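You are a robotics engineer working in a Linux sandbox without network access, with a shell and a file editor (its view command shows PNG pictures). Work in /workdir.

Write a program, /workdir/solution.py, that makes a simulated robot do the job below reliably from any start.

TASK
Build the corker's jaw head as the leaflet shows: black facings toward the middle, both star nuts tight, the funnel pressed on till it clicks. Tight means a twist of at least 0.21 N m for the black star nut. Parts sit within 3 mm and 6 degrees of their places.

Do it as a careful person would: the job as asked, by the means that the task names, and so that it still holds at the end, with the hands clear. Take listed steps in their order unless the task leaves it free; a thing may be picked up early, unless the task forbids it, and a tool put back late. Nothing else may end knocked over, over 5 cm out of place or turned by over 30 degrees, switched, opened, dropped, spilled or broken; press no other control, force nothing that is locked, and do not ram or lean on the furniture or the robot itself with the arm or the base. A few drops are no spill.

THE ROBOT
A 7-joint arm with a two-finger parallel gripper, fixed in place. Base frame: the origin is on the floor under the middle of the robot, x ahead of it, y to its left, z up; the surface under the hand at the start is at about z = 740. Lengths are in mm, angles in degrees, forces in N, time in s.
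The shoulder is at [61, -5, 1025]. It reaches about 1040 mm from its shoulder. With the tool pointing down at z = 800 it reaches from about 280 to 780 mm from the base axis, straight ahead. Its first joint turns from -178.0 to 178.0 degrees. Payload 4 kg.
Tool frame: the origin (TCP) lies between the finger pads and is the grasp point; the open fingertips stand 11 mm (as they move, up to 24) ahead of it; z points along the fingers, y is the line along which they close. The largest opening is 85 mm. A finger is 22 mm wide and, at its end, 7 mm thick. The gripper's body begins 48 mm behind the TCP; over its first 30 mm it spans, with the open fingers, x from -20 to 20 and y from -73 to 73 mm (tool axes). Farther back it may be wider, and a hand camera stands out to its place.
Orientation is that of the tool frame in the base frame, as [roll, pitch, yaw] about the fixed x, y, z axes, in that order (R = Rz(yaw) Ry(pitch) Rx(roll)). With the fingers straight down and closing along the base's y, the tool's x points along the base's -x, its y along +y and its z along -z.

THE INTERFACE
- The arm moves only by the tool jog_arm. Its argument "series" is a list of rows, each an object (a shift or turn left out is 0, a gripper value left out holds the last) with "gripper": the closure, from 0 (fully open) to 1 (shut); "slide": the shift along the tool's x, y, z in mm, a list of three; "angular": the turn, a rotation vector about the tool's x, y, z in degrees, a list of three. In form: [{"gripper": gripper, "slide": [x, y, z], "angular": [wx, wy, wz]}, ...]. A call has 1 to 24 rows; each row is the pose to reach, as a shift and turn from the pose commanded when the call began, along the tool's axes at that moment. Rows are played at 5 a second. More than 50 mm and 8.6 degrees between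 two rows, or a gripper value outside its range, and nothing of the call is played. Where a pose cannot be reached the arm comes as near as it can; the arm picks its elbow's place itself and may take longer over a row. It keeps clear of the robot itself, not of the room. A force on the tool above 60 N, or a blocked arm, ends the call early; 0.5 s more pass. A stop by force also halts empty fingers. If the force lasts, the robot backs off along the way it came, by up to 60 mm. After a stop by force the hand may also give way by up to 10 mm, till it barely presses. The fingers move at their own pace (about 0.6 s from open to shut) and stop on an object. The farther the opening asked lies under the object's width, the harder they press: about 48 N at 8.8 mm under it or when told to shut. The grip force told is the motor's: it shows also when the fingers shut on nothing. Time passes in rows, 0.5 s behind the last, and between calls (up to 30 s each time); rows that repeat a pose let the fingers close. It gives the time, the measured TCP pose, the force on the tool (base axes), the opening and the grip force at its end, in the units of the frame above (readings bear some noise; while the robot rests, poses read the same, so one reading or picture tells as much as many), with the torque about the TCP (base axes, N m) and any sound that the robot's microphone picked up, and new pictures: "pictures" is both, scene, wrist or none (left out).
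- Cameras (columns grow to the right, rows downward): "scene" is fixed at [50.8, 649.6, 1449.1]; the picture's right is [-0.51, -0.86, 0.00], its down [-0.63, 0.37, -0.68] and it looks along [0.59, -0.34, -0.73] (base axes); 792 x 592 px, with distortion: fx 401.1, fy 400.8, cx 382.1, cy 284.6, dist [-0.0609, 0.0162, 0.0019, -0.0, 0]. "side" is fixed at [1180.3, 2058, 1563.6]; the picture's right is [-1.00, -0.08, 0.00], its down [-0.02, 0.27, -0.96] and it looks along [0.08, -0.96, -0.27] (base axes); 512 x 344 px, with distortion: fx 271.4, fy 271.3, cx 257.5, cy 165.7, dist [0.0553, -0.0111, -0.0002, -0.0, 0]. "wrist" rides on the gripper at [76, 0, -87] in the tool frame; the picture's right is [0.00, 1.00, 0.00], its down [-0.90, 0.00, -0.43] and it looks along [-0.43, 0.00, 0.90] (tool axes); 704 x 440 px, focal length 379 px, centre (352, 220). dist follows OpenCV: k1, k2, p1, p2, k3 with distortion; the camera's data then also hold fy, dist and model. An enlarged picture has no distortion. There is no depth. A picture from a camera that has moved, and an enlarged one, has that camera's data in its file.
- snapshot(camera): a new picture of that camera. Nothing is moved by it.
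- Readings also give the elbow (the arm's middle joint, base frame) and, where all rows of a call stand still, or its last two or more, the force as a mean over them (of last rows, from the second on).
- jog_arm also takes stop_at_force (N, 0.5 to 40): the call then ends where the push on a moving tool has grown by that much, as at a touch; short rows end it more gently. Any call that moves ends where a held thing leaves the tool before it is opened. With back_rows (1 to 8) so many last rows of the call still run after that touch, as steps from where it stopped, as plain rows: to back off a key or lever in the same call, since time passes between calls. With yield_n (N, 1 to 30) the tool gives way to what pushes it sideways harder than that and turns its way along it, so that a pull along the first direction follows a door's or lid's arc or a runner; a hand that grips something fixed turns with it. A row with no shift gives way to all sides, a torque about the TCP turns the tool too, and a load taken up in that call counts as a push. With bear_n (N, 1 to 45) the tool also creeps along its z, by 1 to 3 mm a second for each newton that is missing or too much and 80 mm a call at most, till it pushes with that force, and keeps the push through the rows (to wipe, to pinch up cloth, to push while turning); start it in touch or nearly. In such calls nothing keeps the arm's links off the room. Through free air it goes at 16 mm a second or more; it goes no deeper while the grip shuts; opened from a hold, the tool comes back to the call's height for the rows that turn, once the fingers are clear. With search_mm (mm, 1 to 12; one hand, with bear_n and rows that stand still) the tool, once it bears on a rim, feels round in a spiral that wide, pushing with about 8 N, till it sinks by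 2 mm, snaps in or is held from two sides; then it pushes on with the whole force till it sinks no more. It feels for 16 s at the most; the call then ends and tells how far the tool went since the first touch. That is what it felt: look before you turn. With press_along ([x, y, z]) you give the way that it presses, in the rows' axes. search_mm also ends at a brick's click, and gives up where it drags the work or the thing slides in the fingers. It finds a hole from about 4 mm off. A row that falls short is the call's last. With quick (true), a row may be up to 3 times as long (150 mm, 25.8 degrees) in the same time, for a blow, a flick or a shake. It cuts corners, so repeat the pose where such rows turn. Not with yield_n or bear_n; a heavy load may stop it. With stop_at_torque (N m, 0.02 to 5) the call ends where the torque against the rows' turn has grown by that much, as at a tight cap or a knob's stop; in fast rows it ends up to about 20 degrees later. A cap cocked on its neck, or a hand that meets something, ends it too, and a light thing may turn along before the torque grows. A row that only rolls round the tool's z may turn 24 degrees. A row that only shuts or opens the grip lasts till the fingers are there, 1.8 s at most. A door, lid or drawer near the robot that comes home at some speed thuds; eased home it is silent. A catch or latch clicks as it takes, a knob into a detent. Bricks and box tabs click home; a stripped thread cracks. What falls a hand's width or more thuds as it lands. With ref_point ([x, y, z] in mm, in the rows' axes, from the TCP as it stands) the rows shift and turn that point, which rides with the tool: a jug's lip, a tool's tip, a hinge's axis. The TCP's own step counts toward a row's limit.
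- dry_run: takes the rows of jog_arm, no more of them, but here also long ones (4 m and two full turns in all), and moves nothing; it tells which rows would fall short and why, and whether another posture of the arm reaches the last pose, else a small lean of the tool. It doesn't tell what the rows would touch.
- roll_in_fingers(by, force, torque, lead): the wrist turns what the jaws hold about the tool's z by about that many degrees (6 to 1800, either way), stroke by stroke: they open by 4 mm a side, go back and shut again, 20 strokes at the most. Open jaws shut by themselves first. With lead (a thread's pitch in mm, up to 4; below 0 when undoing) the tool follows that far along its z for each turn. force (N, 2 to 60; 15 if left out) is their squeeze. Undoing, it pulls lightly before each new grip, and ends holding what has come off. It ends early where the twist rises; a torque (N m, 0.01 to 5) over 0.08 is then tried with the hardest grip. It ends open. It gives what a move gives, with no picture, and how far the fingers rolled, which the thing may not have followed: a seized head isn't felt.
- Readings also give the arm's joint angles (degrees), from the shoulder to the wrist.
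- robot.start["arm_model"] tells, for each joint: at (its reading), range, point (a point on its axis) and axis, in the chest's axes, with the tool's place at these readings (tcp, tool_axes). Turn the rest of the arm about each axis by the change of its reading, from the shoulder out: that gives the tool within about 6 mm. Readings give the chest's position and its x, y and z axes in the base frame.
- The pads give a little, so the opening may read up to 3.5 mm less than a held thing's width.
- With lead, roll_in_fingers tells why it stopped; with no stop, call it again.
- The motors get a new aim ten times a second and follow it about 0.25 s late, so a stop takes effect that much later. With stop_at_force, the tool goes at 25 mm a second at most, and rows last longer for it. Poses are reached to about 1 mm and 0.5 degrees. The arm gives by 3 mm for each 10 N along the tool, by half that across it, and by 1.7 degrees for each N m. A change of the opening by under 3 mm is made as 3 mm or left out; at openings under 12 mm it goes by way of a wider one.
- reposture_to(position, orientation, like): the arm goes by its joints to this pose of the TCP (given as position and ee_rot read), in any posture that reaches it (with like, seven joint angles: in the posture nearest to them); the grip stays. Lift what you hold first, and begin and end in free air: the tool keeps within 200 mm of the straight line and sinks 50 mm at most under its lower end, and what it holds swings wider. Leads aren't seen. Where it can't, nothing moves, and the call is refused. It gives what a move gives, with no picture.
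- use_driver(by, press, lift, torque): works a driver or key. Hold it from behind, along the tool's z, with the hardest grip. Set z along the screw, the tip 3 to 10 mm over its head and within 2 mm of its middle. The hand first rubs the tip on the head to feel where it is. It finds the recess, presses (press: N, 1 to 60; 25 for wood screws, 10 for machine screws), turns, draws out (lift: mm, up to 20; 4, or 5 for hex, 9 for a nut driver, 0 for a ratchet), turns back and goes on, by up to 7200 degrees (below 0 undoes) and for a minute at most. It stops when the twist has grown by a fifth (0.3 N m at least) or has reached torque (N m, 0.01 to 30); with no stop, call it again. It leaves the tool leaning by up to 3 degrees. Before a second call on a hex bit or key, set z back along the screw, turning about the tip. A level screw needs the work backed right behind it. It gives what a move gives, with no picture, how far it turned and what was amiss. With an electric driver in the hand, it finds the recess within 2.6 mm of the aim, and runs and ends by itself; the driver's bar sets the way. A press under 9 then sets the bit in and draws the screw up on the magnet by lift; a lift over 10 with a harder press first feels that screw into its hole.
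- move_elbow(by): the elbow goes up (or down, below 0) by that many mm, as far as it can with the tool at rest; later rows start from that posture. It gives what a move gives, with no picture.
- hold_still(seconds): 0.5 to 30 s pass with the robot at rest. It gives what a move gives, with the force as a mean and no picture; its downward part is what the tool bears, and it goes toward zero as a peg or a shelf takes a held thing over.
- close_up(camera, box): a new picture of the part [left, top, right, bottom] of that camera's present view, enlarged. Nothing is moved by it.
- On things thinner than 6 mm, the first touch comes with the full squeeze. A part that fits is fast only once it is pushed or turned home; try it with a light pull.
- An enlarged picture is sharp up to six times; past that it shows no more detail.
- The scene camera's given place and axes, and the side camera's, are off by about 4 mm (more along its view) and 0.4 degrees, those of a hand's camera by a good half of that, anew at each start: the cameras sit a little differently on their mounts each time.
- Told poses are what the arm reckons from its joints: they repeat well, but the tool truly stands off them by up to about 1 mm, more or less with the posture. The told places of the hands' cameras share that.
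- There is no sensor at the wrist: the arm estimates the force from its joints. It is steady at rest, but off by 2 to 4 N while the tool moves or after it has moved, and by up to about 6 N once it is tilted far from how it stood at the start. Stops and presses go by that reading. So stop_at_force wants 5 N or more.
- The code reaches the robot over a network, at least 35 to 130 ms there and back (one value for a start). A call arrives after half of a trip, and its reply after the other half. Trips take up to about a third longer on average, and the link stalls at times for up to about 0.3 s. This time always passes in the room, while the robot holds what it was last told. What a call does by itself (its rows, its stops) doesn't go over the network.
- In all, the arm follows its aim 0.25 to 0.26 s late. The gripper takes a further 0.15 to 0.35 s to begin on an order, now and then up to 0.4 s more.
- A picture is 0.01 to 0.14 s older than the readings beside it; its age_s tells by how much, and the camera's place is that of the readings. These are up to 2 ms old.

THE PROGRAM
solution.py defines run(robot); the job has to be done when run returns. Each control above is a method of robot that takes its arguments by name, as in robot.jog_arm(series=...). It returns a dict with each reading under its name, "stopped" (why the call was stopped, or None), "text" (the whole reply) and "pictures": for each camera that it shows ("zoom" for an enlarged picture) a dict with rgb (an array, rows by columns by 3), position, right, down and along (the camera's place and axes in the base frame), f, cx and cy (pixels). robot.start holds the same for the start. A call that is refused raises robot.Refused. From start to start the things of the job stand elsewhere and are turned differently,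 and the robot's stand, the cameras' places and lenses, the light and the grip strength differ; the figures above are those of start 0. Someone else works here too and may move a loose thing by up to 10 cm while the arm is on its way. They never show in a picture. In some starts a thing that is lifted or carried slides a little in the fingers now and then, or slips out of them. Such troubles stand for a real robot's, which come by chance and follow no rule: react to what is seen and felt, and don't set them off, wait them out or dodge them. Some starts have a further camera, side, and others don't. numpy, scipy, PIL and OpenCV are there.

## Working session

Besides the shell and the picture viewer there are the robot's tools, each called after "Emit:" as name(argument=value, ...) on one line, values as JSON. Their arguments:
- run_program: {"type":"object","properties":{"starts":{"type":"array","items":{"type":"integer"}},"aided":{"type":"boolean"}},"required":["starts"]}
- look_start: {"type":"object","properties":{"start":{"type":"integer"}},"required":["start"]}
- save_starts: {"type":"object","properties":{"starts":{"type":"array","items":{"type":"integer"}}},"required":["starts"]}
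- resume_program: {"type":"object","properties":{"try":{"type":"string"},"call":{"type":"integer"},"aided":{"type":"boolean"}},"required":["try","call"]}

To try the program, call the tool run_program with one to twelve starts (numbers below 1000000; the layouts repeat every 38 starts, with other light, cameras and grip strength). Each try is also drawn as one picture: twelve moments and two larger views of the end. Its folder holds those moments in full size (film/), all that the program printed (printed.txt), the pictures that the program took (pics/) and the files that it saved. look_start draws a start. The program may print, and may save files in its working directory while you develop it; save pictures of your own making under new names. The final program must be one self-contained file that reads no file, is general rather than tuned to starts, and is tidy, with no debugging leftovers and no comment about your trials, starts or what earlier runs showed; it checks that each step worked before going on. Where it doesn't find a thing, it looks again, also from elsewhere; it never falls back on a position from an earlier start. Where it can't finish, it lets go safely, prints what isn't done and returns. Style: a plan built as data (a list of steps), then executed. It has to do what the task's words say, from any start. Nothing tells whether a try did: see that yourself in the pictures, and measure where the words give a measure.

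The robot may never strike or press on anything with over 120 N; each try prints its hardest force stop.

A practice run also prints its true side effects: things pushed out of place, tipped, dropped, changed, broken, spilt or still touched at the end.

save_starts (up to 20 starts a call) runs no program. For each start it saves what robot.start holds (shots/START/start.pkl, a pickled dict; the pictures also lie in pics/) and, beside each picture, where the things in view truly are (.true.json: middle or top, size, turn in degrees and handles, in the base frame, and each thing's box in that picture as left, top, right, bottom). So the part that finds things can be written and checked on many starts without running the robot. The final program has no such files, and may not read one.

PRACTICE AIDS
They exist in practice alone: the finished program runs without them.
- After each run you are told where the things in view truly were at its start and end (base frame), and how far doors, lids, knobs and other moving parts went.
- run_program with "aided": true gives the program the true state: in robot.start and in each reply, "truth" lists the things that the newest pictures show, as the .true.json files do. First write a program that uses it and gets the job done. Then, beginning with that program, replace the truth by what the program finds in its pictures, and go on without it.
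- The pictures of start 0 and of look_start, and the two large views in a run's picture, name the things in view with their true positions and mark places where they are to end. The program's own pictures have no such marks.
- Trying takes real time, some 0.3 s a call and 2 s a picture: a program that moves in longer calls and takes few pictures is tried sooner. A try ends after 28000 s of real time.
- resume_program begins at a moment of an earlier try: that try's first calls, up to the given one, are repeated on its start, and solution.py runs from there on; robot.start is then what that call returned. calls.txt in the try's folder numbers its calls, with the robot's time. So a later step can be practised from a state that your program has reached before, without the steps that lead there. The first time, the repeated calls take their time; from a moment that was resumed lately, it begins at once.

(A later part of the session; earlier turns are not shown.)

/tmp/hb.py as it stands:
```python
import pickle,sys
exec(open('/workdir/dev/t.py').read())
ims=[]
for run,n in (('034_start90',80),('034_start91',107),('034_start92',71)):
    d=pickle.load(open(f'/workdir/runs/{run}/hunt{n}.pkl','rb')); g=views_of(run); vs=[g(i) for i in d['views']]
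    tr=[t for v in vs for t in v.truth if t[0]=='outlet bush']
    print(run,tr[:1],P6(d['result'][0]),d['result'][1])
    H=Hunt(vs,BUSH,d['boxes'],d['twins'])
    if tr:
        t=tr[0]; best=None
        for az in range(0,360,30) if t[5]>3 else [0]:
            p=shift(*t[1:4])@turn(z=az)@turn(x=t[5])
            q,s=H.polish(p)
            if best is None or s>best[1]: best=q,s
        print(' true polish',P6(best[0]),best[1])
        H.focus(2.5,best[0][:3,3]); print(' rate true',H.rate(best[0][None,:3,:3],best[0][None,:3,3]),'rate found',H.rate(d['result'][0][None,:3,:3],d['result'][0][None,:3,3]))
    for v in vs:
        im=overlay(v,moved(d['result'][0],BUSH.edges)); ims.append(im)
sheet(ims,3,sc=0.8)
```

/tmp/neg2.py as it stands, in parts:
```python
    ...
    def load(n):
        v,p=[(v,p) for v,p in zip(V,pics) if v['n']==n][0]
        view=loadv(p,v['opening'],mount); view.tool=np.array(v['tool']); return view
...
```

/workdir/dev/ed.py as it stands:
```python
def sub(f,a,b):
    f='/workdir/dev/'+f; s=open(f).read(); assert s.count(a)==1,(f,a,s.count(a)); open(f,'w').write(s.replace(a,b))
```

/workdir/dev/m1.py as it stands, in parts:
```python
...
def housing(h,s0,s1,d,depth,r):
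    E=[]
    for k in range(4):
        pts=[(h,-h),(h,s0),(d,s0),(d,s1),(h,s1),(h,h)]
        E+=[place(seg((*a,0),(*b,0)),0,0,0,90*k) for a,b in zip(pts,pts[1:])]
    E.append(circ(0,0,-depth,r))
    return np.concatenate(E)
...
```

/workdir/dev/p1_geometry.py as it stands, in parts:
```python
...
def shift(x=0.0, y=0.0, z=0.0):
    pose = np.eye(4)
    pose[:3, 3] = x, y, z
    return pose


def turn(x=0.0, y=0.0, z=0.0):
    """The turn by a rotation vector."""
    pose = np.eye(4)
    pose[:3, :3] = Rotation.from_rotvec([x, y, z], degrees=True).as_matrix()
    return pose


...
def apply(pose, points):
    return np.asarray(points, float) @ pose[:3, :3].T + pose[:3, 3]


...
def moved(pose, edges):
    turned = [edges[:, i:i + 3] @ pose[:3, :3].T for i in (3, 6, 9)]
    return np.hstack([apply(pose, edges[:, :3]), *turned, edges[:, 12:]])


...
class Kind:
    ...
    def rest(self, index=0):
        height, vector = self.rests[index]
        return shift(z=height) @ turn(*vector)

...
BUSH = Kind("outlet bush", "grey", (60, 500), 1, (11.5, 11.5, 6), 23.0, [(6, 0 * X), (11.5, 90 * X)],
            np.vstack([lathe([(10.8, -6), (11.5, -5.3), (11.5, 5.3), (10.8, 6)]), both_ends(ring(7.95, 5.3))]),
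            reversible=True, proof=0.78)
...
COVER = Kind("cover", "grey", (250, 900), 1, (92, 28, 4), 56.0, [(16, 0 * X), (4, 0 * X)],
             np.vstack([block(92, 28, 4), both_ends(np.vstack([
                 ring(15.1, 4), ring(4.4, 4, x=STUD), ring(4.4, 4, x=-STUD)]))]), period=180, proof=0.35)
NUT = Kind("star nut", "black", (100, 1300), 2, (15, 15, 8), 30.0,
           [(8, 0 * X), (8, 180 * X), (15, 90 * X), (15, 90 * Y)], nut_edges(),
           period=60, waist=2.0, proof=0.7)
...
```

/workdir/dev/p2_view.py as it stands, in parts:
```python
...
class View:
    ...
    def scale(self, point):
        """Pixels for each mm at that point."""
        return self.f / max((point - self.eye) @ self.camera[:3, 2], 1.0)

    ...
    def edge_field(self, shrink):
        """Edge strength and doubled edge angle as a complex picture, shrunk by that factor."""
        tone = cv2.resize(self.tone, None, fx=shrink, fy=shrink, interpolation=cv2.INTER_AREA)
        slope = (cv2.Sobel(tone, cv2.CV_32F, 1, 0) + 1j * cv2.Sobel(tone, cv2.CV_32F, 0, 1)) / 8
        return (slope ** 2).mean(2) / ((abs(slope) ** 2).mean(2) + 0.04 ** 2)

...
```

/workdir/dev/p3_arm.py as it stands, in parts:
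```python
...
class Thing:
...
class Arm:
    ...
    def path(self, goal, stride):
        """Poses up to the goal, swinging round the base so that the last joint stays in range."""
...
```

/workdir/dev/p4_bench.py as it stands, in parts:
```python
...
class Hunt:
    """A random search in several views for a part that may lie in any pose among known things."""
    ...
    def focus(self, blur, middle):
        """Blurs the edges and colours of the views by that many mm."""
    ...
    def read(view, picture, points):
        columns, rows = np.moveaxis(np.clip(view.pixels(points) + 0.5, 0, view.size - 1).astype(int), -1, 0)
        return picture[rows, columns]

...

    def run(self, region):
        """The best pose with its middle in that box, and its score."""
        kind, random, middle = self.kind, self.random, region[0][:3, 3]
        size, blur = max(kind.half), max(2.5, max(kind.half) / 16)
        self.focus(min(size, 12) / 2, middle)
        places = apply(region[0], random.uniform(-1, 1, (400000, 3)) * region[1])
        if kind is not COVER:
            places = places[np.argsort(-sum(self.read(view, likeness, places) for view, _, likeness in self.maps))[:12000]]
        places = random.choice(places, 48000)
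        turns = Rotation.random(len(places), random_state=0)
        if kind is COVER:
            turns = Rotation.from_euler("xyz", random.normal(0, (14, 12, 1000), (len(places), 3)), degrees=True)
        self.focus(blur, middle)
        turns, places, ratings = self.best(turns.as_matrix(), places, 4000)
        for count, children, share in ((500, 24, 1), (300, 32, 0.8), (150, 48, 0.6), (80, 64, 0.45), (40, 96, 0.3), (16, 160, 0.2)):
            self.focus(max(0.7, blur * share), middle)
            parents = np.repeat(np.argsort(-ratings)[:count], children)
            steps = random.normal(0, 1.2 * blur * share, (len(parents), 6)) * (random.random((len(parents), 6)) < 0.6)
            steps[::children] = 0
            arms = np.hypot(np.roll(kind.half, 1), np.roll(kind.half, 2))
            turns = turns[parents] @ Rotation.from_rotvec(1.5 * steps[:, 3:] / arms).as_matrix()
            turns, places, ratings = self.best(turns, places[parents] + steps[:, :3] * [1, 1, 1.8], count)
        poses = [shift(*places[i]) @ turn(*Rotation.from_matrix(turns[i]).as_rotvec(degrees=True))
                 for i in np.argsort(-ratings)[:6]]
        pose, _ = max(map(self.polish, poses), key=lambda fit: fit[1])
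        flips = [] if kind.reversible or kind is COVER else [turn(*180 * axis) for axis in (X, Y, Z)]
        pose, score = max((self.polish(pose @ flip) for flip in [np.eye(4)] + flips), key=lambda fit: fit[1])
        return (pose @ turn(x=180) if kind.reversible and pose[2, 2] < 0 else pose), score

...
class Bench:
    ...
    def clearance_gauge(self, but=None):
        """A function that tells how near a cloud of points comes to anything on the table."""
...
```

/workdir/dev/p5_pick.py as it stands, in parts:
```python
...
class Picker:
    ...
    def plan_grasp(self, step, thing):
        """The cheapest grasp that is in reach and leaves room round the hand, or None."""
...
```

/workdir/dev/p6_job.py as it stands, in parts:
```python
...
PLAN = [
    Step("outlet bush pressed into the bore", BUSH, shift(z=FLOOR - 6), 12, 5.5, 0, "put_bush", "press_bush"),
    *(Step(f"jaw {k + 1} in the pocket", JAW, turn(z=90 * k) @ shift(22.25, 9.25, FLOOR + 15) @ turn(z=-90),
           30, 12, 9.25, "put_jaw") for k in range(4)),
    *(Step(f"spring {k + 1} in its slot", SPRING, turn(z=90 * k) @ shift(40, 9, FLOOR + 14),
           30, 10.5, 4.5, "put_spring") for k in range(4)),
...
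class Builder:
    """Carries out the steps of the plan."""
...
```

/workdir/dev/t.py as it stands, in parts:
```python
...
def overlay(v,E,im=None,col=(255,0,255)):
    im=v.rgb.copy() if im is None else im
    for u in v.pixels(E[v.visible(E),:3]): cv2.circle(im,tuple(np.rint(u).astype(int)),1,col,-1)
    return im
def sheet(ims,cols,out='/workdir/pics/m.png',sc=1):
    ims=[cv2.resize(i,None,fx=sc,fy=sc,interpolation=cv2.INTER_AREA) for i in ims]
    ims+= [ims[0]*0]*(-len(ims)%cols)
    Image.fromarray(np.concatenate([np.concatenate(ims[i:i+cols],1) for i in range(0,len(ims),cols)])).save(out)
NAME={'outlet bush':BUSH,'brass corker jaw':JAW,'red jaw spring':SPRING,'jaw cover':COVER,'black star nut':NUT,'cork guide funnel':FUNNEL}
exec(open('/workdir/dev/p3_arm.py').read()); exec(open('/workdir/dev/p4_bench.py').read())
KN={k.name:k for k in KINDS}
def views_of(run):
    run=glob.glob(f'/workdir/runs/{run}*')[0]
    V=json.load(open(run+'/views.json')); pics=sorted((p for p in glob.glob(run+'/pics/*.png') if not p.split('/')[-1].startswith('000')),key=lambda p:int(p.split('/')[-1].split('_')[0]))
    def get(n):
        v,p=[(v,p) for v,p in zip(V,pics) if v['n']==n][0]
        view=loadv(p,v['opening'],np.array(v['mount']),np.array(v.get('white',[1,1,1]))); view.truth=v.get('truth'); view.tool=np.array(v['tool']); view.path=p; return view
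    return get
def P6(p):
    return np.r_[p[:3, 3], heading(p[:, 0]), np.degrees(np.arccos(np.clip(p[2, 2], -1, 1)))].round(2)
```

View /workdir/pics/m.png

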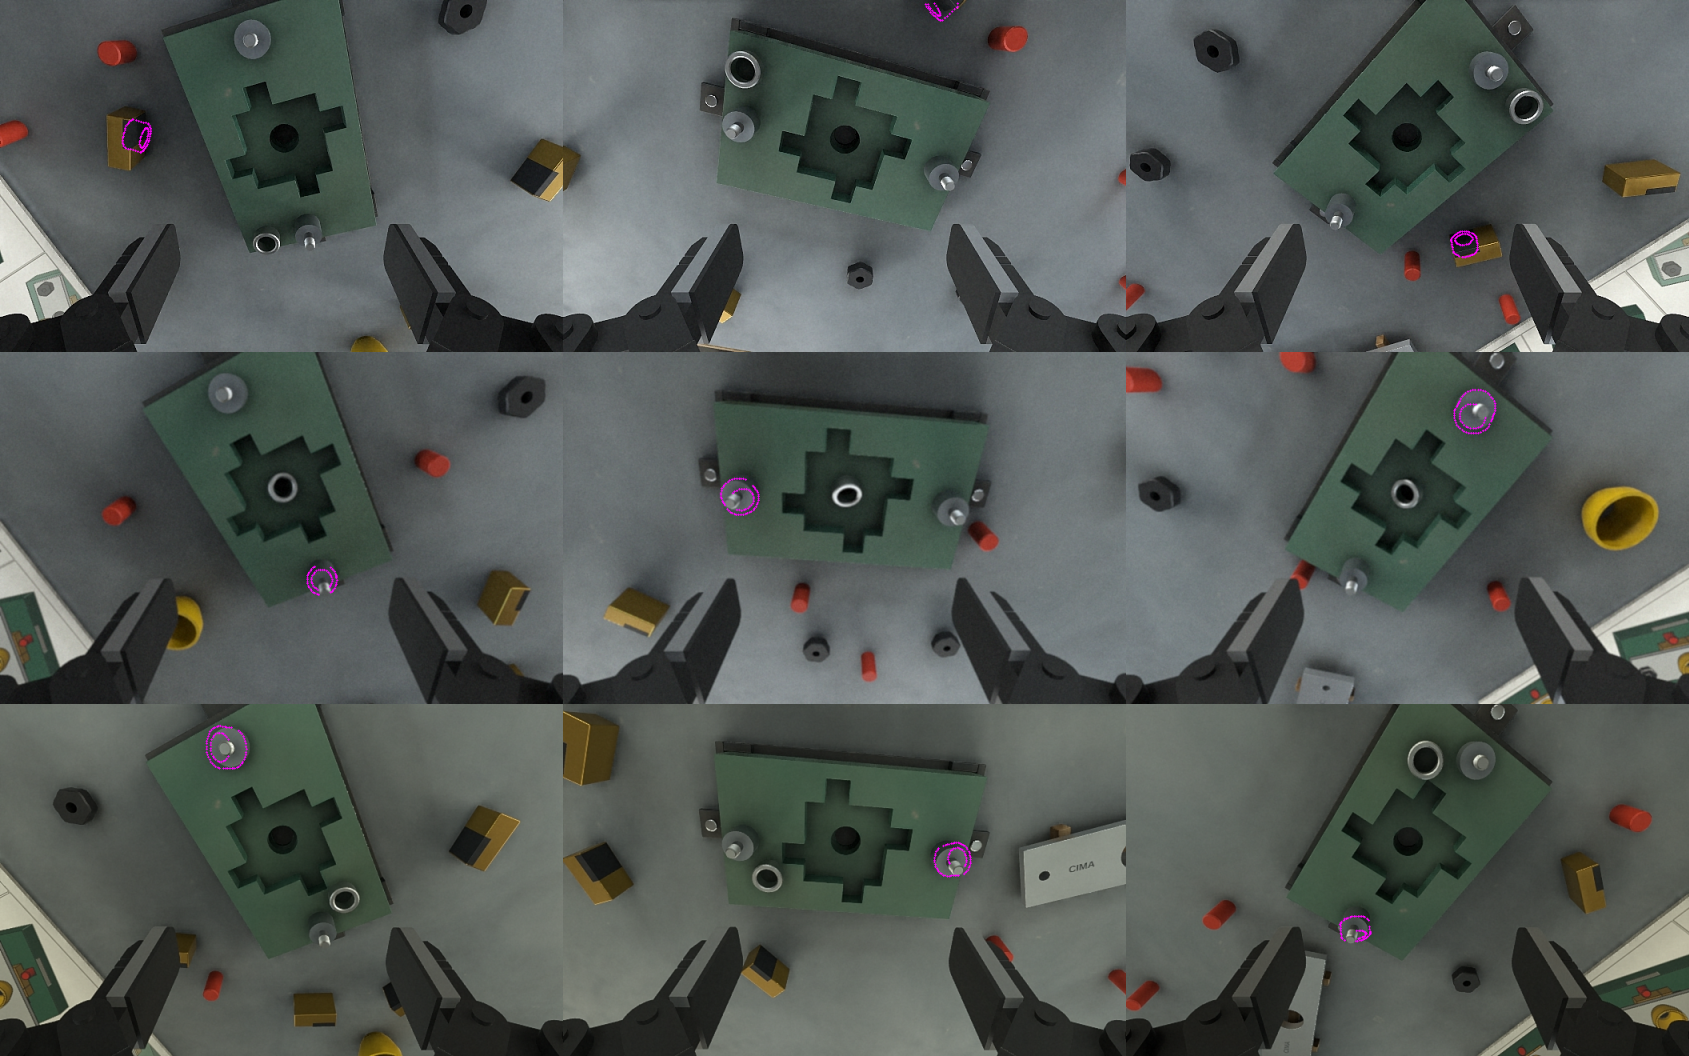

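```bash
cd /workdir/dev && nproc && ls ../runs/*/hunt*.pkl | wc -l && cat > /tmp/hall.py <<'E'
import pickle,sys,os
os.environ['OMP_NUM_THREADS']='1'; os.environ['OPENBLAS_NUM_THREADS']='1'
exec(open('/workdir/dev/t.py').read())
cv2.setNumThreads(1)
from multiprocessing import Pool
def cases():
    out=[]
    for p in sorted(glob.glob('/workdir/runs/0[23]*/hunt*.pkl')):
        run=p.split('/')[-2]
        try: d=pickle.load(open(p,'rb'))
        except Exception as e: continue
        V={v['n']:v for v in json.load(open(os.path.dirname(p)+'/views.json'))}
        kind=KN[d['kind']]
        tr={tuple(t) for n in d['views'] for t in V[n]['truth'] if NAME.get(t[0]) is kind}
        tr=[t for t in tr if (abs(apply(inv(d['region'][0]),t[1:4]))<d['region'][1]).all() and not any(norm(b[0][:3,3]-t[1:4])<6 for b in d['boxes'])]
        out.append((p,run,tr))
    return out
def one(c):
    p,run,tr=c; d=pickle.load(open(p,'rb')); g=views_of(run); vs=[g(i) for i in d['views']]; kind=KN[d['kind']]
    t=time.process_time(); pose,s=Hunt(vs,kind,d['boxes'],d['twins']).run(d['region'])
    e=min([norm(pose[:3,3]-t[1:4]) for t in tr],default=-1)
    return run,p.split('/')[-1],kind.name,len(tr),round(float(e),1),round(float(s),2),round(time.process_time()-t),tr[:1]
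if __name__=='__main__':
    C=[c for c in cases() if len(sys.argv)<3 or pickle.load(open(c[0],'rb'))['kind'] in sys.argv[2:]]
    with Pool(os.cpu_count()) as P: R=P.map(one,C,1)
    pickle.dump(R,open(sys.argv[1],'wb'))
    for k in KN:
        r=[x for x in R if x[2]==k]
        print(k,'present',sum(x[3]>0 for x in r),'found',sum(x[3]>0 and x[4]<5 and x[5]>0.45 for x in r),'absent',sum(x[3]==0 for x in r),'false',sum((x[3]==0 or x[4]>=5) and x[5]>0.45 for x in r))
E
timeout 570 python3 /tmp/hall.py /tmp/h0.pkl
```

```text
2
245
```

```bash
cd /workdir/dev; ls -la /tmp/h0.pkl; ps aux | grep hall | head; free -m
```

```text
agent     9536  0.0  0.0   4320  2648 ?        S    15:11   0:00 grep hall
               total        used        free      shared  buff/cache   available
Mem:            3984         306        3737          13         131        3678
Swap:              0           0           0ls: cannot access '/tmp/h0.pkl': No such file or directory
```

```bash
cd /workdir/dev && cat > /tmp/hc.py <<'E'
exec(open('/tmp/hall.py').read().split("if __name__")[0])
from collections import Counter
C=cases(); K=Counter()
for p,run,tr in C:
    d=pickle.load(open(p,'rb')); e=min([norm(d['result'][0][:3,3]-t[1:4]) for t in tr],default=-1); s=d['result'][1]
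    K[d['kind'],'present' if tr else 'absent', 'found' if tr and e<5 and s>0.45 else 'false' if s>0.45 else 'none']+=1
    if tr and not(e<5 and s>0.45) and run>'026': print(run,p.split('/')[-1],d['kind'],round(e),round(s,2),tr[0][1:])
for k in sorted(K): print(k,K[k])
E
python3 /tmp/hc.py
```

```text
034_start90 hunt266.pkl outlet bush 136 0.31 (607.0, 229.0, 781.0, -32.0, 0)
034_start90 hunt278.pkl outlet bush 191 0.25 (607.0, 229.0, 781.0, -32.0, 0)
034_start90 hunt353.pkl outlet bush 132 0.44 (607.0, 229.0, 781.0, -32.0, 0)
034_start90 hunt366.pkl outlet bush 191 0.23 (607.0, 229.0, 781.0, -32.0, 0)
034_start90 hunt380.pkl outlet bush 139 0.21 (607.0, 229.0, 781.0, -32.0, 0)
034_start90 hunt392.pkl outlet bush 137 0.23 (607.0, 229.0, 781.0, -32.0, 0)
034_start90 hunt484.pkl outlet bush 135 0.27 (607.0, 229.0, 781.0, -32.0, 0)
034_start90 hunt496.pkl outlet bush 134 0.35 (607.0, 229.0, 781.0, -32.0, 0)
034_start90 hunt570.pkl outlet bush 139 0.17 (607.0, 229.0, 781.0, -32.0, 0)
034_start90 hunt582.pkl outlet bush 138 0.22 (607.0, 229.0, 781.0, -32.0, 0)
034_start90 hunt80.pkl outlet bush 134 0.27 (607.0, 229.0, 781.0, -32.0, 0)
034_start90 hunt92.pkl outlet bush 138 0.25 (607.0, 229.0, 781.0, -32.0, 0)
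034_start91 hunt1004.pkl outlet bush 81 0.12 (619.0, 50.0, 762.0, -89.0, 16)
034_start91 hunt107.pkl outlet bush 81 0.22 (620.0, 50.0, 762.0, -85.0, 23)
034_start91 hunt117.pkl outlet bush 82 0.29 (620.0, 50.0, 762.0, -85.0, 23)
034_start91 hunt215.pkl outlet bush 83 0.14 (620.0, 50.0, 762.0, -85.0, 23)
034_start91 hunt225.pkl outlet bush 83 0.19 (620.0, 50.0, 762.0, -85.0, 23)
034_start91 hunt297.pkl outlet bush 82 0.14 (620.0, 50.0, 762.0, -85.0, 23)
034_start91 hunt307.pkl outlet bush 78 0.17 (620.0, 50.0, 762.0, -85.0, 23)
034_start91 hunt410.pkl outlet bush 81 0.17 (620.0, 50.0, 762.0, -85.0, 23)
034_start91 hunt420.pkl outlet bush 81 0.31 (620.0, 50.0, 762.0, -85.0, 23)
034_start91 hunt513.pkl outlet bush 84 0.27 (620.0, 50.0, 762.0, -85.0, 23)
034_start91 hunt523.pkl outlet bush 82 0.27 (620.0, 50.0, 762.0, -85.0, 23)
034_start91 hunt849.pkl outlet bush 81 0.19 (619.0, 50.0, 762.0, -89.0, 16)
034_start91 hunt859.pkl outlet bush 80 0.13 (619.0, 50.0, 762.0, -89.0, 16)
034_start91 hunt994.pkl outlet bush 80 0.13 (619.0, 50.0, 762.0, -89.0, 16)
034_start92 hunt200.pkl outlet bush 165 0.37 (594.0, 108.0, 781.0, -100.0, 0)
034_start92 hunt206.pkl outlet bush 36 0.35 (594.0, 108.0, 781.0, -100.0, 0)
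034_start92 hunt222.pkl outlet bush 136 0.26 (594.0, 108.0, 781.0, -100.0, 0)
034_start92 hunt71.pkl outlet bush 137 0.16 (594.0, 108.0, 781.0, -100.0, 0)
034_start92 hunt85.pkl outlet bush 31 0.19 (594.0, 108.0, 781.0, -100.0, 0)
('cover', 'absent', 'false') 27
('cover', 'absent', 'none') 19
('cover', 'present', 'found') 33
('funnel', 'absent', 'none') 4
('funnel', 'present', 'found') 5
('jaw', 'absent', 'false') 2
('jaw', 'absent', 'none') 3
('jaw', 'present', 'found') 12
('outlet bush', 'absent', 'none') 8
('outlet bush', 'present', 'found') 17
('outlet bush', 'present', 'none') 37
('spring', 'absent', 'none') 16
('spring', 'present', 'false') 6
('spring', 'present', 'found') 15
('star nut', 'absent', 'false') 5
('star nut', 'absent', 'none') 25
('star nut', 'present', 'found') 11
```

```bash
cd /workdir/dev && cat > /tmp/hs.py <<'E'
exec(open('/tmp/hall.py').read().split("if __name__")[0])
C=[c for c in cases() if c[2]]
seen=set()
for p,run,tr in C:
    d=pickle.load(open(p,'rb')); kind=KN[d['kind']]
    key=(run.split('_')[1],kind.name,tuple(np.round(np.array(tr[0][1:4])/5)))
    if kind is COVER or key in seen: continue
    seen.add(key)
    g=views_of(run); vs=[g(i) for i in d['views']]; H=Hunt(vs,kind,d['boxes'],d['twins']); region=d['region']
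    places=apply(region[0],H.random.uniform(-1,1,(200000,3))*region[1]); near=norm(places-tr[0][1:4],axis=1)<5
    out=[]
    A=B=E=0
    for v,l in zip(vs,H.likeness):
        s=min(max(kind.half),12)/2*v.scale(region[0][:3,3]); bl=lambda a:cv2.GaussianBlur(a.astype(np.float32),(0,0),s)
        e=abs(v.edge_field(1.0))
        a,b,c=(H.read(v,bl(m),places) for m in (l,l*e,e))
        A=A+a; B=B+b; E=E+a*np.minimum(c/0.1,1)
    free=1
    for S in (A,B,E):
        r=np.argsort(np.argsort(-S)); out.append((int((r[near]<6000).sum()),int(np.median(r[near]))))
    print(run,p.split('/')[-1],kind.name,near.sum(),out)
E
timeout 550 python3 /tmp/hs.py
```

```text
Traceback (most recent call last):
  File "/tmp/hs.py", line 9, in <module>
    g=views_of(run); vs=[g(i) for i in d['views']]; H=Hunt(vs,kind,d['boxes'],d['twins']); region=d['region']
                         ~^^^
  File "<string>", line 25, in get
IndexError: list index out of range
```

```bash
cd /workdir/dev && python3 - <<'E'
s=open('/tmp/hall.py').read()
s=s.replace("        try: d=pickle.load(open(p,'rb'))","        if len(glob.glob(os.path.dirname(p)+'/pics/*.png'))<8: continue\n        try: d=pickle.load(open(p,'rb'))")
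open('/tmp/hall.py','w').write(s)
E
df -h /workdir | tail -1; timeout 550 python3 /tmp/hs.py
```

```text
/dev/vda        252G  6.5G   75G   9% /Traceback (most recent call last):
  File "/tmp/hs.py", line 9, in <module>
    g=views_of(run); vs=[g(i) for i in d['views']]; H=Hunt(vs,kind,d['boxes'],d['twins']); region=d['region']
                         ~^^^
  File "<string>", line 25, in get
IndexError: list index out of range
```

```bash
cd /workdir/dev && python3 - <<'E'
s=open('/tmp/hall.py').read()
s=s.replace("        kind=KN[d['kind']]\n        tr=","        kind=KN[d['kind']]\n        if len(glob.glob(os.path.dirname(p)+'/pics/*.png'))<=[v for v in V].index(d['views'][-1])+3 or not os.path.exists(os.path.dirname(p)+'/pics/000_scene.png') and 0: continue\n        tr=")
open('/tmp/hall.py','w').write(s)
E
for r in ../runs/02[0-9]_* ../runs/03*; do n=$(ls $r/hunt*.pkl 2>/dev/null | wc -l); [ $n -gt 0 ] && echo -n "$(basename $r):$(ls $r/pics/*.png 2>/dev/null| wc -l)/$(python3 -c "import json;print(len(json.load(open('$r/views.json'))))") "; done; echo; timeout 500 python3 /tmp/hs.py
```

```text
022_start1:80/77 022_start13:597/594 022_start16:75/72 022_start18:367/364 023_start13:113/110 023_start16:138/135 023_start18:204/201 023_start38:184/181 023_start39:126/123 023_start40:46/43 023_start41:720/717 023_start42:80/77 024_start18:58/55 024_start39:152/149 024_start40:119/116 024_start42:142/139 024_start43:146/143 024_start45:117/114 024_start47:101/98 028_start18:104/101 028_start78:245/242 028_start79:124/121 028_start80:136/133 028_start81:462/459 028_start82:127/124 028_start83:108/105 028_start84:127/124 029_start80:112/112 030_start82:36/36 031_start80:34/34 034_start85:98/95 034_start86:132/129 034_start87:214/211 034_start88:134/131 034_start89:95/92 034_start90:504/501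 034_start91:617/614 034_start92:220/217 Traceback (most recent call last):
  File "/tmp/hs.py", line 9, in <module>
    g=views_of(run); vs=[g(i) for i in d['views']]; H=Hunt(vs,kind,d['boxes'],d['twins']); region=d['region']
                         ~^^^
  File "<string>", line 25, in get
IndexError: list index out of range
```

```bash
cd /workdir/dev && python3 - <<'E'
import re
s=open('/tmp/hall.py').read()
s=re.sub(r"        if len\(glob.glob\(os.path.dirname\(p\)\+'/pics/\*.png'\)\)<=.*\n","        if run[:3] in ('029','030','031'): continue\n",s)
open('/tmp/hall.py','w').write(s)
s=open('/tmp/hs.py').read()
s=s.replace("    g=views_of(run); vs=[g(i) for i in d['views']];","    try: g=views_of(run); vs=[g(i) for i in d['views']]\n    except IndexError: print('skip',run); continue\n   ")
open('/tmp/hs.py','w').write(s)
E
timeout 500 python3 /tmp/hs.py
```

```text
skip 022_start1
022_start16 hunt106.pkl outlet bush 27 [(20, 4219), (27, 36), (26, 3314)]
023_start13 hunt276.pkl spring 34 [(34, 32), (34, 60), (34, 32)]
023_start13 hunt409.pkl star nut 20 [(20, 82), (20, 455), (20, 82)]
023_start13 hunt69.pkl outlet bush 28 [(5, 11279), (28, 157), (12, 6248)]
023_start16 hunt584.pkl funnel 29 [(0, 12710), (0, 19732), (0, 12705)]
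023_start16 hunt66.pkl outlet bush 34 [(34, 651), (34, 111), (34, 651)]
023_start18 hunt174.pkl outlet bush 23 [(0, 11348), (23, 39), (14, 5821)]
023_start38 hunt239.pkl spring 32 [(32, 20), (32, 36), (32, 20)]
023_start38 hunt315.pkl spring 23 [(23, 25), (23, 33), (23, 25)]
023_start38 hunt372.pkl spring 26 [(26, 22), (26, 215), (26, 22)]
023_start38 hunt533.pkl star nut 31 [(31, 17), (31, 1295), (31, 17)]
023_start39 hunt242.pkl spring 22 [(22, 19), (22, 65), (22, 19)]
023_start39 hunt372.pkl star nut 27 [(27, 26), (27, 92), (27, 26)]
023_start39 hunt70.pkl outlet bush 18 [(0, 19055), (18, 231), (0, 11446)]
023_start40 hunt150.pkl jaw 28 [(28, 87), (28, 926), (28, 87)]
023_start41 hunt157.pkl jaw 20 [(20, 370), (20, 2344), (20, 370)]
023_start42 hunt71.pkl outlet bush 30 [(16, 5768), (30, 162), (25, 4677)]
024_start18 hunt65.pkl outlet bush 23 [(9, 6750), (23, 90), (19, 4291)]
024_start39 hunt238.pkl spring 23 [(23, 21), (23, 53), (23, 21)]
024_start39 hunt308.pkl spring 19 [(19, 34), (19, 47), (19, 34)]
024_start39 hunt70.pkl outlet bush 19 [(11, 5372), (19, 165), (12, 4752)]
024_start40 hunt248.pkl jaw 32 [(32, 1159), (0, 13682), (32, 1159)]
024_start40 hunt531.pkl funnel 18 [(18, 212), (18, 1573), (18, 212)]
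024_start40 hunt572.pkl funnel 30 [(30, 1859), (30, 1757), (30, 1859)]
024_start42 hunt340.pkl star nut 26 [(26, 66), (26, 32), (26, 66)]
024_start42 hunt642.pkl funnel 32 [(32, 109), (32, 1825), (32, 109)]
024_start42 hunt71.pkl outlet bush 19 [(19, 4724), (19, 162), (19, 3857)]
024_start43 hunt205.pkl spring 27 [(27, 18), (27, 101), (27, 18)]
024_start43 hunt248.pkl spring 24 [(24, 13), (24, 75), (24, 13)]
024_start45 hunt240.pkl spring 33 [(33, 82), (33, 90), (33, 82)]
024_start45 hunt301.pkl spring 26 [(26, 21), (26, 14), (26, 21)]
028_start79 hunt116.pkl jaw 28 [(19, 3652), (18, 4811), (19, 3651)]
028_start79 hunt482.pkl star nut 35 [(35, 50), (35, 1064), (35, 50)]
028_start81 hunt165.pkl jaw 26 [(26, 415), (26, 1887), (26, 415)]
028_start82 hunt207.pkl jaw 25 [(25, 26), (6, 6481), (25, 26)]
028_start83 hunt181.pkl jaw 25 [(25, 787), (25, 848), (25, 787)]
028_start83 hunt362.pkl star nut 34 [(34, 42), (34, 1867), (34, 42)]
028_start83 hunt66.pkl outlet bush 25 [(25, 225), (25, 32), (25, 225)]
028_start84 hunt131.pkl jaw 24 [(24, 638), (24, 1691), (24, 638)]
028_start84 hunt175.pkl jaw 30 [(30, 464), (30, 1245), (30, 464)]
028_start84 hunt456.pkl star nut 20 [(20, 16), (20, 1649), (20, 16)]
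028_start84 hunt535.pkl star nut 28 [(28, 19), (28, 946), (28, 19)]
034_start85 hunt241.pkl spring 27 [(27, 29), (27, 38), (27, 29)]
034_start85 hunt475.pkl funnel 27 [(27, 317), (27, 2207), (27, 317)]
034_start86 hunt136.pkl jaw 26 [(26, 28), (22, 5015), (26, 28)]
034_start89 hunt114.pkl jaw 15 [(0, 12387), (9, 5012), (0, 12369)]
034_start90 hunt1107.pkl star nut 24 [(24, 59), (24, 513), (24, 59)]
034_start90 hunt1185.pkl star nut 27 [(27, 152), (27, 569), (27, 152)]
034_start90 hunt266.pkl outlet bush 30 [(0, 43990), (30, 885), (0, 25123)]
034_start90 hunt758.pkl jaw 19 [(19, 111), (19, 500), (19, 111)]
034_start91 hunt1004.pkl outlet bush 27 [(0, 11421), (27, 23), (22, 3874)]
034_start92 hunt200.pkl outlet bush 17 [(0, 131438), (17, 1807), (0, 53617)]
034_start92 hunt454.pkl spring 25 [(25, 28), (25, 94), (25, 28)]
034_start92 hunt519.pkl star nut 27 [(27, 33), (27, 21), (27, 33)]
```

```bash
cd /workdir/dev && python3 - <<'E'
from ed import sub
sub('p4_bench.py','''    def run(self, region):
        """The best pose with its middle in that box, and its score."""
        kind, random, middle = self.kind, self.random, region[0][:3, 3]
        size, blur = max(kind.half), max(2.5, max(kind.half) / 16)
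        self.focus(min(size, 12) / 2, middle)
        places = apply(region[0], random.uniform(-1, 1, (400000, 3)) * region[1])
        if kind is not COVER:
            places = places[np.argsort(-sum(self.read(view, likeness, places) for view, _, likeness in self.maps))[:12000]]
        places = random.choice(places, 48000)
''','''    def likely_places(self, region):
        """Random places in that box where the views show the part's colour; the grey bush shows by its edges."""
        places, promise = apply(region[0], self.random.uniform(-1, 1, (400000, 3)) * region[1]), 0
        for view, likeness in zip(self.views, self.likeness):
            signs = likeness * abs(view.edge_field(1.0)) if self.kind is BUSH else likeness
            promise += self.read(view, cv2.GaussianBlur(signs, (0, 0), 6 * view.scale(region[0][:3, 3])), places)
        return places if self.kind is COVER else places[np.argsort(-promise)[:12000]]

    def run(self, region):
        """The best pose with its middle in that box, and its score."""
        kind, random, middle = self.kind, self.random, region[0][:3, 3]
        blur = max(2.5, max(kind.half) / 16)
        places = random.choice(self.likely_places(region), 48000)
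''')
E
cat > /tmp/hb2.py <<'E'
exec(open('/tmp/hall.py').read().split("if __name__")[0])
seen=set(); C=[]
for c in cases():
    p,run,tr=c; d=pickle.load(open(p,'rb'))
    if d['kind']!='outlet bush' or run[:3]=='022': continue
    key=(run.split('_')[1],tuple(np.round(np.array(tr[0][1:4])/5)) if tr else 0,tuple(np.round(d['region'][0][:2,3]/40)))
    if key not in seen: seen.add(key); C.append(c)
print(len(C),flush=True)
with Pool(2) as P:
    for r in P.imap(one,C): print(*r[:7],r[7][0][3:] if r[7] else '',flush=True)
E
timeout 550 python3 /tmp/hb2.py
```

```text
24
023_start13 hunt69.pkl outlet bush 1 2.9 0.53 6 (767.0, -58.0, 180)
023_start16 hunt66.pkl outlet bush 1 116.1 0.34 6 (751.0, 25.0, 90)
023_start18 hunt174.pkl outlet bush 1 99.4 0.24 6 (758.0, 180.0, 70)
023_start39 hunt70.pkl outlet bush 1 0.6 0.82 6 (781.0, -107.0, 0)
023_start42 hunt71.pkl outlet bush 1 0.5 0.79 6 (781.0, 106.0, 0)
024_start18 hunt65.pkl outlet bush 1 2.4 0.56 6 (757.0, -105.0, 97)
024_start39 hunt70.pkl outlet bush 1 0.5 0.83 6 (781.0, -105.0, 0)
024_start42 hunt71.pkl outlet bush 1 1.0 0.78 6 (781.0, 106.0, 0)
028_start83 hunt66.pkl outlet bush 1 1.2 0.63 6 (752.0, 16.0, 90)
034_start87 hunt215.pkl outlet bush 0 -1.0 0.17 6 
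034_start90 hunt266.pkl outlet bush 1 0.7 0.76 6 (781.0, -32.0, 0)
034_start90 hunt278.pkl outlet bush 1 190.5 0.24 6 (781.0, -32.0, 0)
034_start90 hunt380.pkl outlet bush 1 0.8 0.81 6 (781.0, -32.0, 0)
034_start90 hunt556.pkl outlet bush 0 -1.0 0.27 6 
034_start90 hunt701.pkl outlet bush 0 -1.0 0.42 6 
034_start90 hunt707.pkl outlet bush 1 1.4 0.82 6 (781.0, -32.0, 0)
034_start91 hunt1004.pkl outlet bush 1 1.7 0.57 6 (762.0, -89.0, 16)
034_start91 hunt107.pkl outlet bush 1 2.0 0.51 6 (762.0, -85.0, 23)
034_start91 hunt284.pkl outlet bush 0 -1.0 0.29 6 
034_start91 hunt827.pkl outlet bush 1 1.9 0.52 6 (762.0, -85.0, 23)
034_start91 hunt933.pkl outlet bush 0 -1.0 0.08 6 
034_start92 hunt200.pkl outlet bush 1 165.3 0.32 6 (781.0, -100.0, 0)
034_start92 hunt206.pkl outlet bush 1 1.3 0.7 6 (781.0, -100.0, 0)
034_start92 hunt222.pkl outlet bush 1 0.8 0.75 6 (781.0, -100.0, 0)
```

```bash
cd /workdir/dev && sed -i "s/for run,n in .*/for run,n in (('023_start16',66),('023_start18',174),('034_start92',200)):/; s/    H=Hunt(vs,BUSH,d\['boxes'\],d\['twins'\])/    H=Hunt(vs,BUSH,d['boxes'],d['twins']); d['result']=H.run(d['region']); print(' now',P6(d['result'][0]),d['result'][1])/" /tmp/hb.py && python3 /tmp/hb.py
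```

```text
023_start16 [['outlet bush', 676.0, 216.0, 751.0, 25.0, 90]] [675.6  216.17 754.5   15.08  88.87] 0.29710551102956134
 now [620.54 126.26 799.37 -59.24   1.84] 0.33544015884399414
 true polish [675.66 215.8  754.63  24.01  88.86] 0.31141020192040336
 rate true [1.19] rate found [1.3]
023_start18 [['outlet bush', 570.0, 100.0, 758.0, 180.0, 70]] [567.75 174.62 790.37 -97.67  34.66] 0.26727093011140823
 now [576.78 199.06 762.99  30.27  82.12] 0.24269710003012554
 true polish [570.63 100.14 761.51 143.96  39.63] 0.0516116555247988
 rate true [0.2] rate found [0.83]
034_start92 [['outlet bush', 594.0, 108.0, 781.0, -100.0, 0]] [616.37 -54.85 762.24  96.06  60.77] 0.37057971954345703
 now [615.94 -54.89 763.37  96.09  62.48] 0.3188304901123047
 true polish [593.27 107.7  781.23   0.02   3.21] 0.3171331818614687
 rate true [0.89] rate found [1.15]
```

View /workdir/pics/m.png

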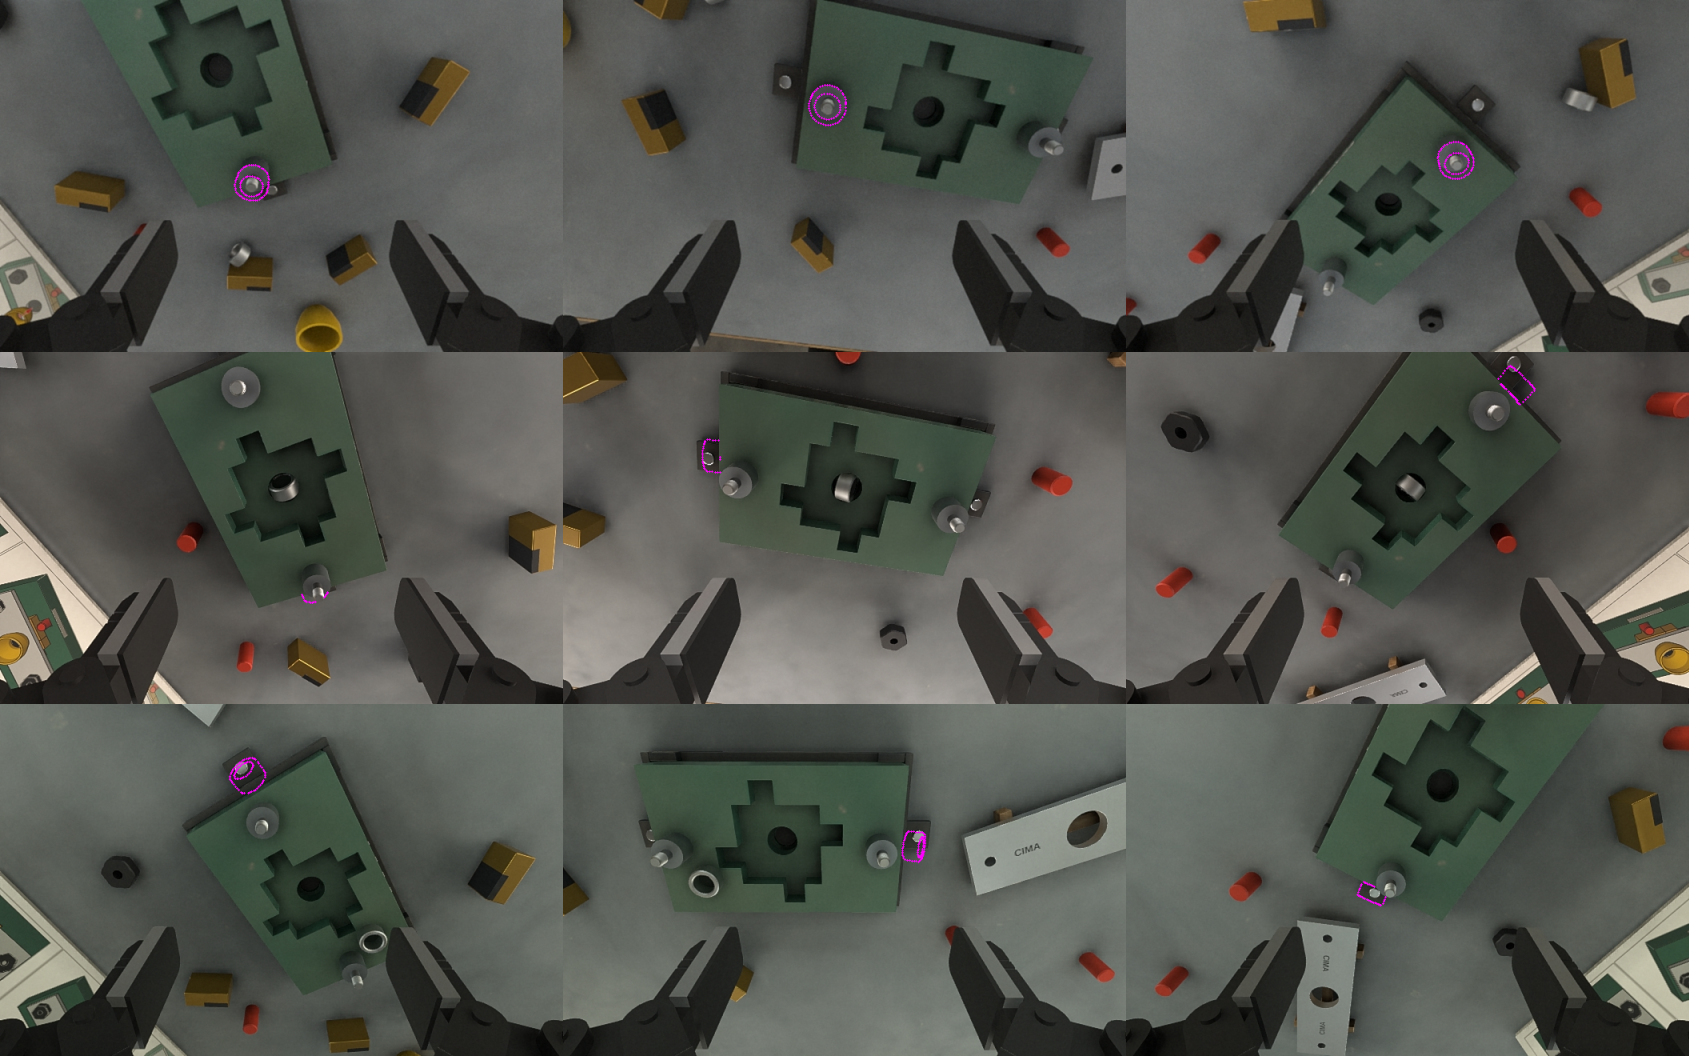

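```bash
cd /workdir/dev && grep -n "DROP star" ../runs/034_start90/log.txt; awk '/TROUBLE 1172/{f=1} f' ../runs/034_start90/log.txt | grep -v '^   \.' | cut -c1-150 | head -40; cat > /tmp/hn.py <<'E'
import pickle
exec(open('/workdir/dev/t.py').read())
run='034_start90'; d=pickle.load(open(f'/workdir/runs/{run}/hunt1185.pkl','rb')); g=views_of(run); vs=[g(i) for i in d['views']]
print(P6(d['result'][0]),d['result'][1],apply(inv(d['boxes'][0][0]@shift(-35,0,24.5)),d['result'][0][:3,3]))
sheet([overlay(v,moved(d['result'][0],NUT.edges)) for v in vs],3,sc=0.9)
E
python3 /tmp/hn.py
```

```text
1456:TROUBLE 1100 DROP star nut at [-19.   8.]
1536:TROUBLE 1172 DROP star nut at [ -0. -76.]
TROUBLE 1172 DROP star nut at [ -0. -76.]
STEP star nut 2 tight 1
  ref v1177 [0.11 0.12 1.3 ] [ 0.    0.   -0.09] 0.22
  seated False
  fit v1182 outlet bush [490.5  75.2 746.    0.    0. ] 0.34
  fit v1182 outlet bush [490.5  76.2 751.5  61.9  90. ] 0.56
  fit v1182 cover [500.2  77.5 756.4   9.7   0. ] 0.22
  fit v1182 cover [495.4  78.  745.9   5.4   0. ] 0.24
  fit v1182 star nut [485.7  76.8 748.   28.8   0. ] 0.23
  fit v1182 star nut [491.5  78.8 748.   22.3 180. ] 0.32
  fit v1182 star nut [492.2  79.8 755.   64.3  90.3] 0.59
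  fit v1182 star nut [496.6  77.9 755.   68.2  89.4] 0.5
  fit v1183 star nut [492.7  78.7 748.   17.8   0. ] 0.2
  fit v1183 star nut [490.6  78.7 748.   17.1 180. ] 0.33
  fit v1183 star nut [492.1  79.9 755.   65.3  90.5] 0.52
  fit v1183 star nut [492.2  80.  755.   67.7  90.7] 0.49
  hunt star nut v1185 v1187 v1189 [ 497.4   78.3  755.3 -114.1   89.4] 0.64 8
  regroup False
  plan_grasp None
  fit v1192 outlet bush [496.7  80.4 746.    0.    0. ] 0.39
  fit v1192 outlet bush [493.1  82.1 751.5  62.7  90. ] 0.43
  fit v1192 cover [493.6  78.6 750.6   0.3   0. ] 0.32
  fit v1192 cover [492.6  77.9 743.6  -0.1   0. ] 0.36
  fit v1192 star nut [501.5  79.6 748.   57.1   0. ] 0.39
  fit v1192 star nut [490.5  78.7 748.    6.  180. ] 0.25
  fit v1192 star nut [ 496.3   77.1  755.  -114.6   90.5] 0.78
  fit v1192 star nut [496.5  77.6 755.   68.   89.5] 0.76
TROUBLE 1192 no star nut was found that can be taken
STEP star nut 2 tight 2
  regroup False
  plan_grasp None
  fit v1196 outlet bush [496.9  80.4 746.    0.    0. ] 0.34
  fit v1196 outlet bush [ 498.1   81.1  751.5 -102.6   90. ] 0.54
  fit v1196 cover [493.6  78.7 751.2   0.6   0. ] 0.31
  fit v1196 cover [492.6  78.1 742.5  -0.2   0. ] 0.37
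  fit v1196 star nut [491.3  79.1 748.    7.    0. ] 0.34
  fit v1196 star nut [493.3  83.7 748.   40.  180. ] 0.29
  fit v1196 star nut [ 496.5   77.7  755.  -114.2   90.4] 0.86
  fit v1196 star nut [497.   78.3 755.   69.4  90. ] 0.66
TROUBLE 1196 no star nut was found that can be taken
[ 497.43   78.26  755.34 -114.09   89.41] 0.6408195495605469 [-72.68 -73.19 -19.62]
```

View /workdir/pics/m.png

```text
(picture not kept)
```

```bash
cd /workdir/dev; cat /tmp/cov2.py; grep -n "likely_places" p4_bench.py
```

```text
import sys,time,pickle,glob
exec(open('/workdir/solution.py').read().split('# =======================')[0])
np.set_printoptions(precision=2,suppress=True)
class R: start={'position':[525,-138,1022],'ee_rot':[180,0,180],'width':85,'joint angles':[0]*7}
for f,h in (('028_start82/hunt388',(619.5,100.5)),('028_start80/hunt316',(570,0))):
    pose=pickle.load(open(f'/workdir/runs/{f}.pkl','rb'))['result'][0]
    b=Builder(R); bench=b.bench; bench.bare[:]=True; bench.housing=shift(*h,775); bench.built=PLAN[:9]
    t=Thing(COVER,pose); bench.things=[t]; t0=time.time(); g=b.picker.plan_grasp(PLAN[9],t); print(f,pose[:3,2],time.time()-t0,g and (g.tool[:3],g.width,g.opening,(inv(g.tool)@pose)[:3,2:]))
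130:    def likely_places(self, region):
142:        places = random.choice(self.likely_places(region), 48000)
```

```bash
cd /workdir/dev && cat > /tmp/cov3.py <<'E'
import sys,time,os
os.environ['OMP_NUM_THREADS']='1'; os.environ['OPENBLAS_NUM_THREADS']='1'
exec(''.join(open(f'/workdir/dev/{n}.py').read() for n in ('p1_geometry','p2_view','p3_arm','p4_bench','p5_pick','p6_job')))
np.set_printoptions(precision=1,suppress=True)
class R: start={'position':[525,-138,1022],'ee_rot':[180,0,180],'width':85,'joint angles':[0]*7}
def case(a):
    k,seed=a; step=PLAN[k]; kind=step.kind; rng=np.random.default_rng(seed)
    b=Builder(R); bench=b.bench; bench.bare[:]=True; bench.housing=shift(600,80,775)@turn(z=rng.uniform(-15,15)); bench.built=PLAN[:k]
    g=bench.clearance_gauge(); idx=int(rng.integers(len(kind.rests)))
    way=apply(turn(z=rng.uniform(0,360)),X); rest=turn(z=rng.uniform(0,360))@kind.rest(idx); gap=rng.uniform(0,4)
    for d in np.arange(190,50,-1.):
        pose=shift(*(bench.housing[:2,3]+d*way[:2]),740)@rest
        if g(apply(pose,kind.edges[::3,:3]))<gap: break
    t=Thing(kind,pose); bench.things=[t]; t0=time.process_time(); r=b.picker.plan_grasp(step,t)
    return kind.name,idx,r is not None,time.process_time()-t0
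from multiprocessing import Pool
with Pool(2) as P: res=P.map(case,[(k,s) for k in (0,2,6,11,12) for s in range(int(sys.argv[1]))],1)
for n in dict.fromkeys(r[0] for r in res):
    r=[x for x in res if x[0]==n]; print(n,sum(x[2] for x in r),len(r),'fails by rest',[x[1] for x in r if not x[2]],'t max',round(max(x[3] for x in r),1))
E
timeout 550 python3 /tmp/cov3.py 30
```

```text
outlet bush 29 30 fails by rest [1] t max 9.2
jaw 30 30 fails by rest [] t max 6.2
spring 30 30 fails by rest [] t max 2.8
star nut 30 30 fails by rest [] t max 10.3
funnel 30 30 fails by rest [] t max 1.4
```

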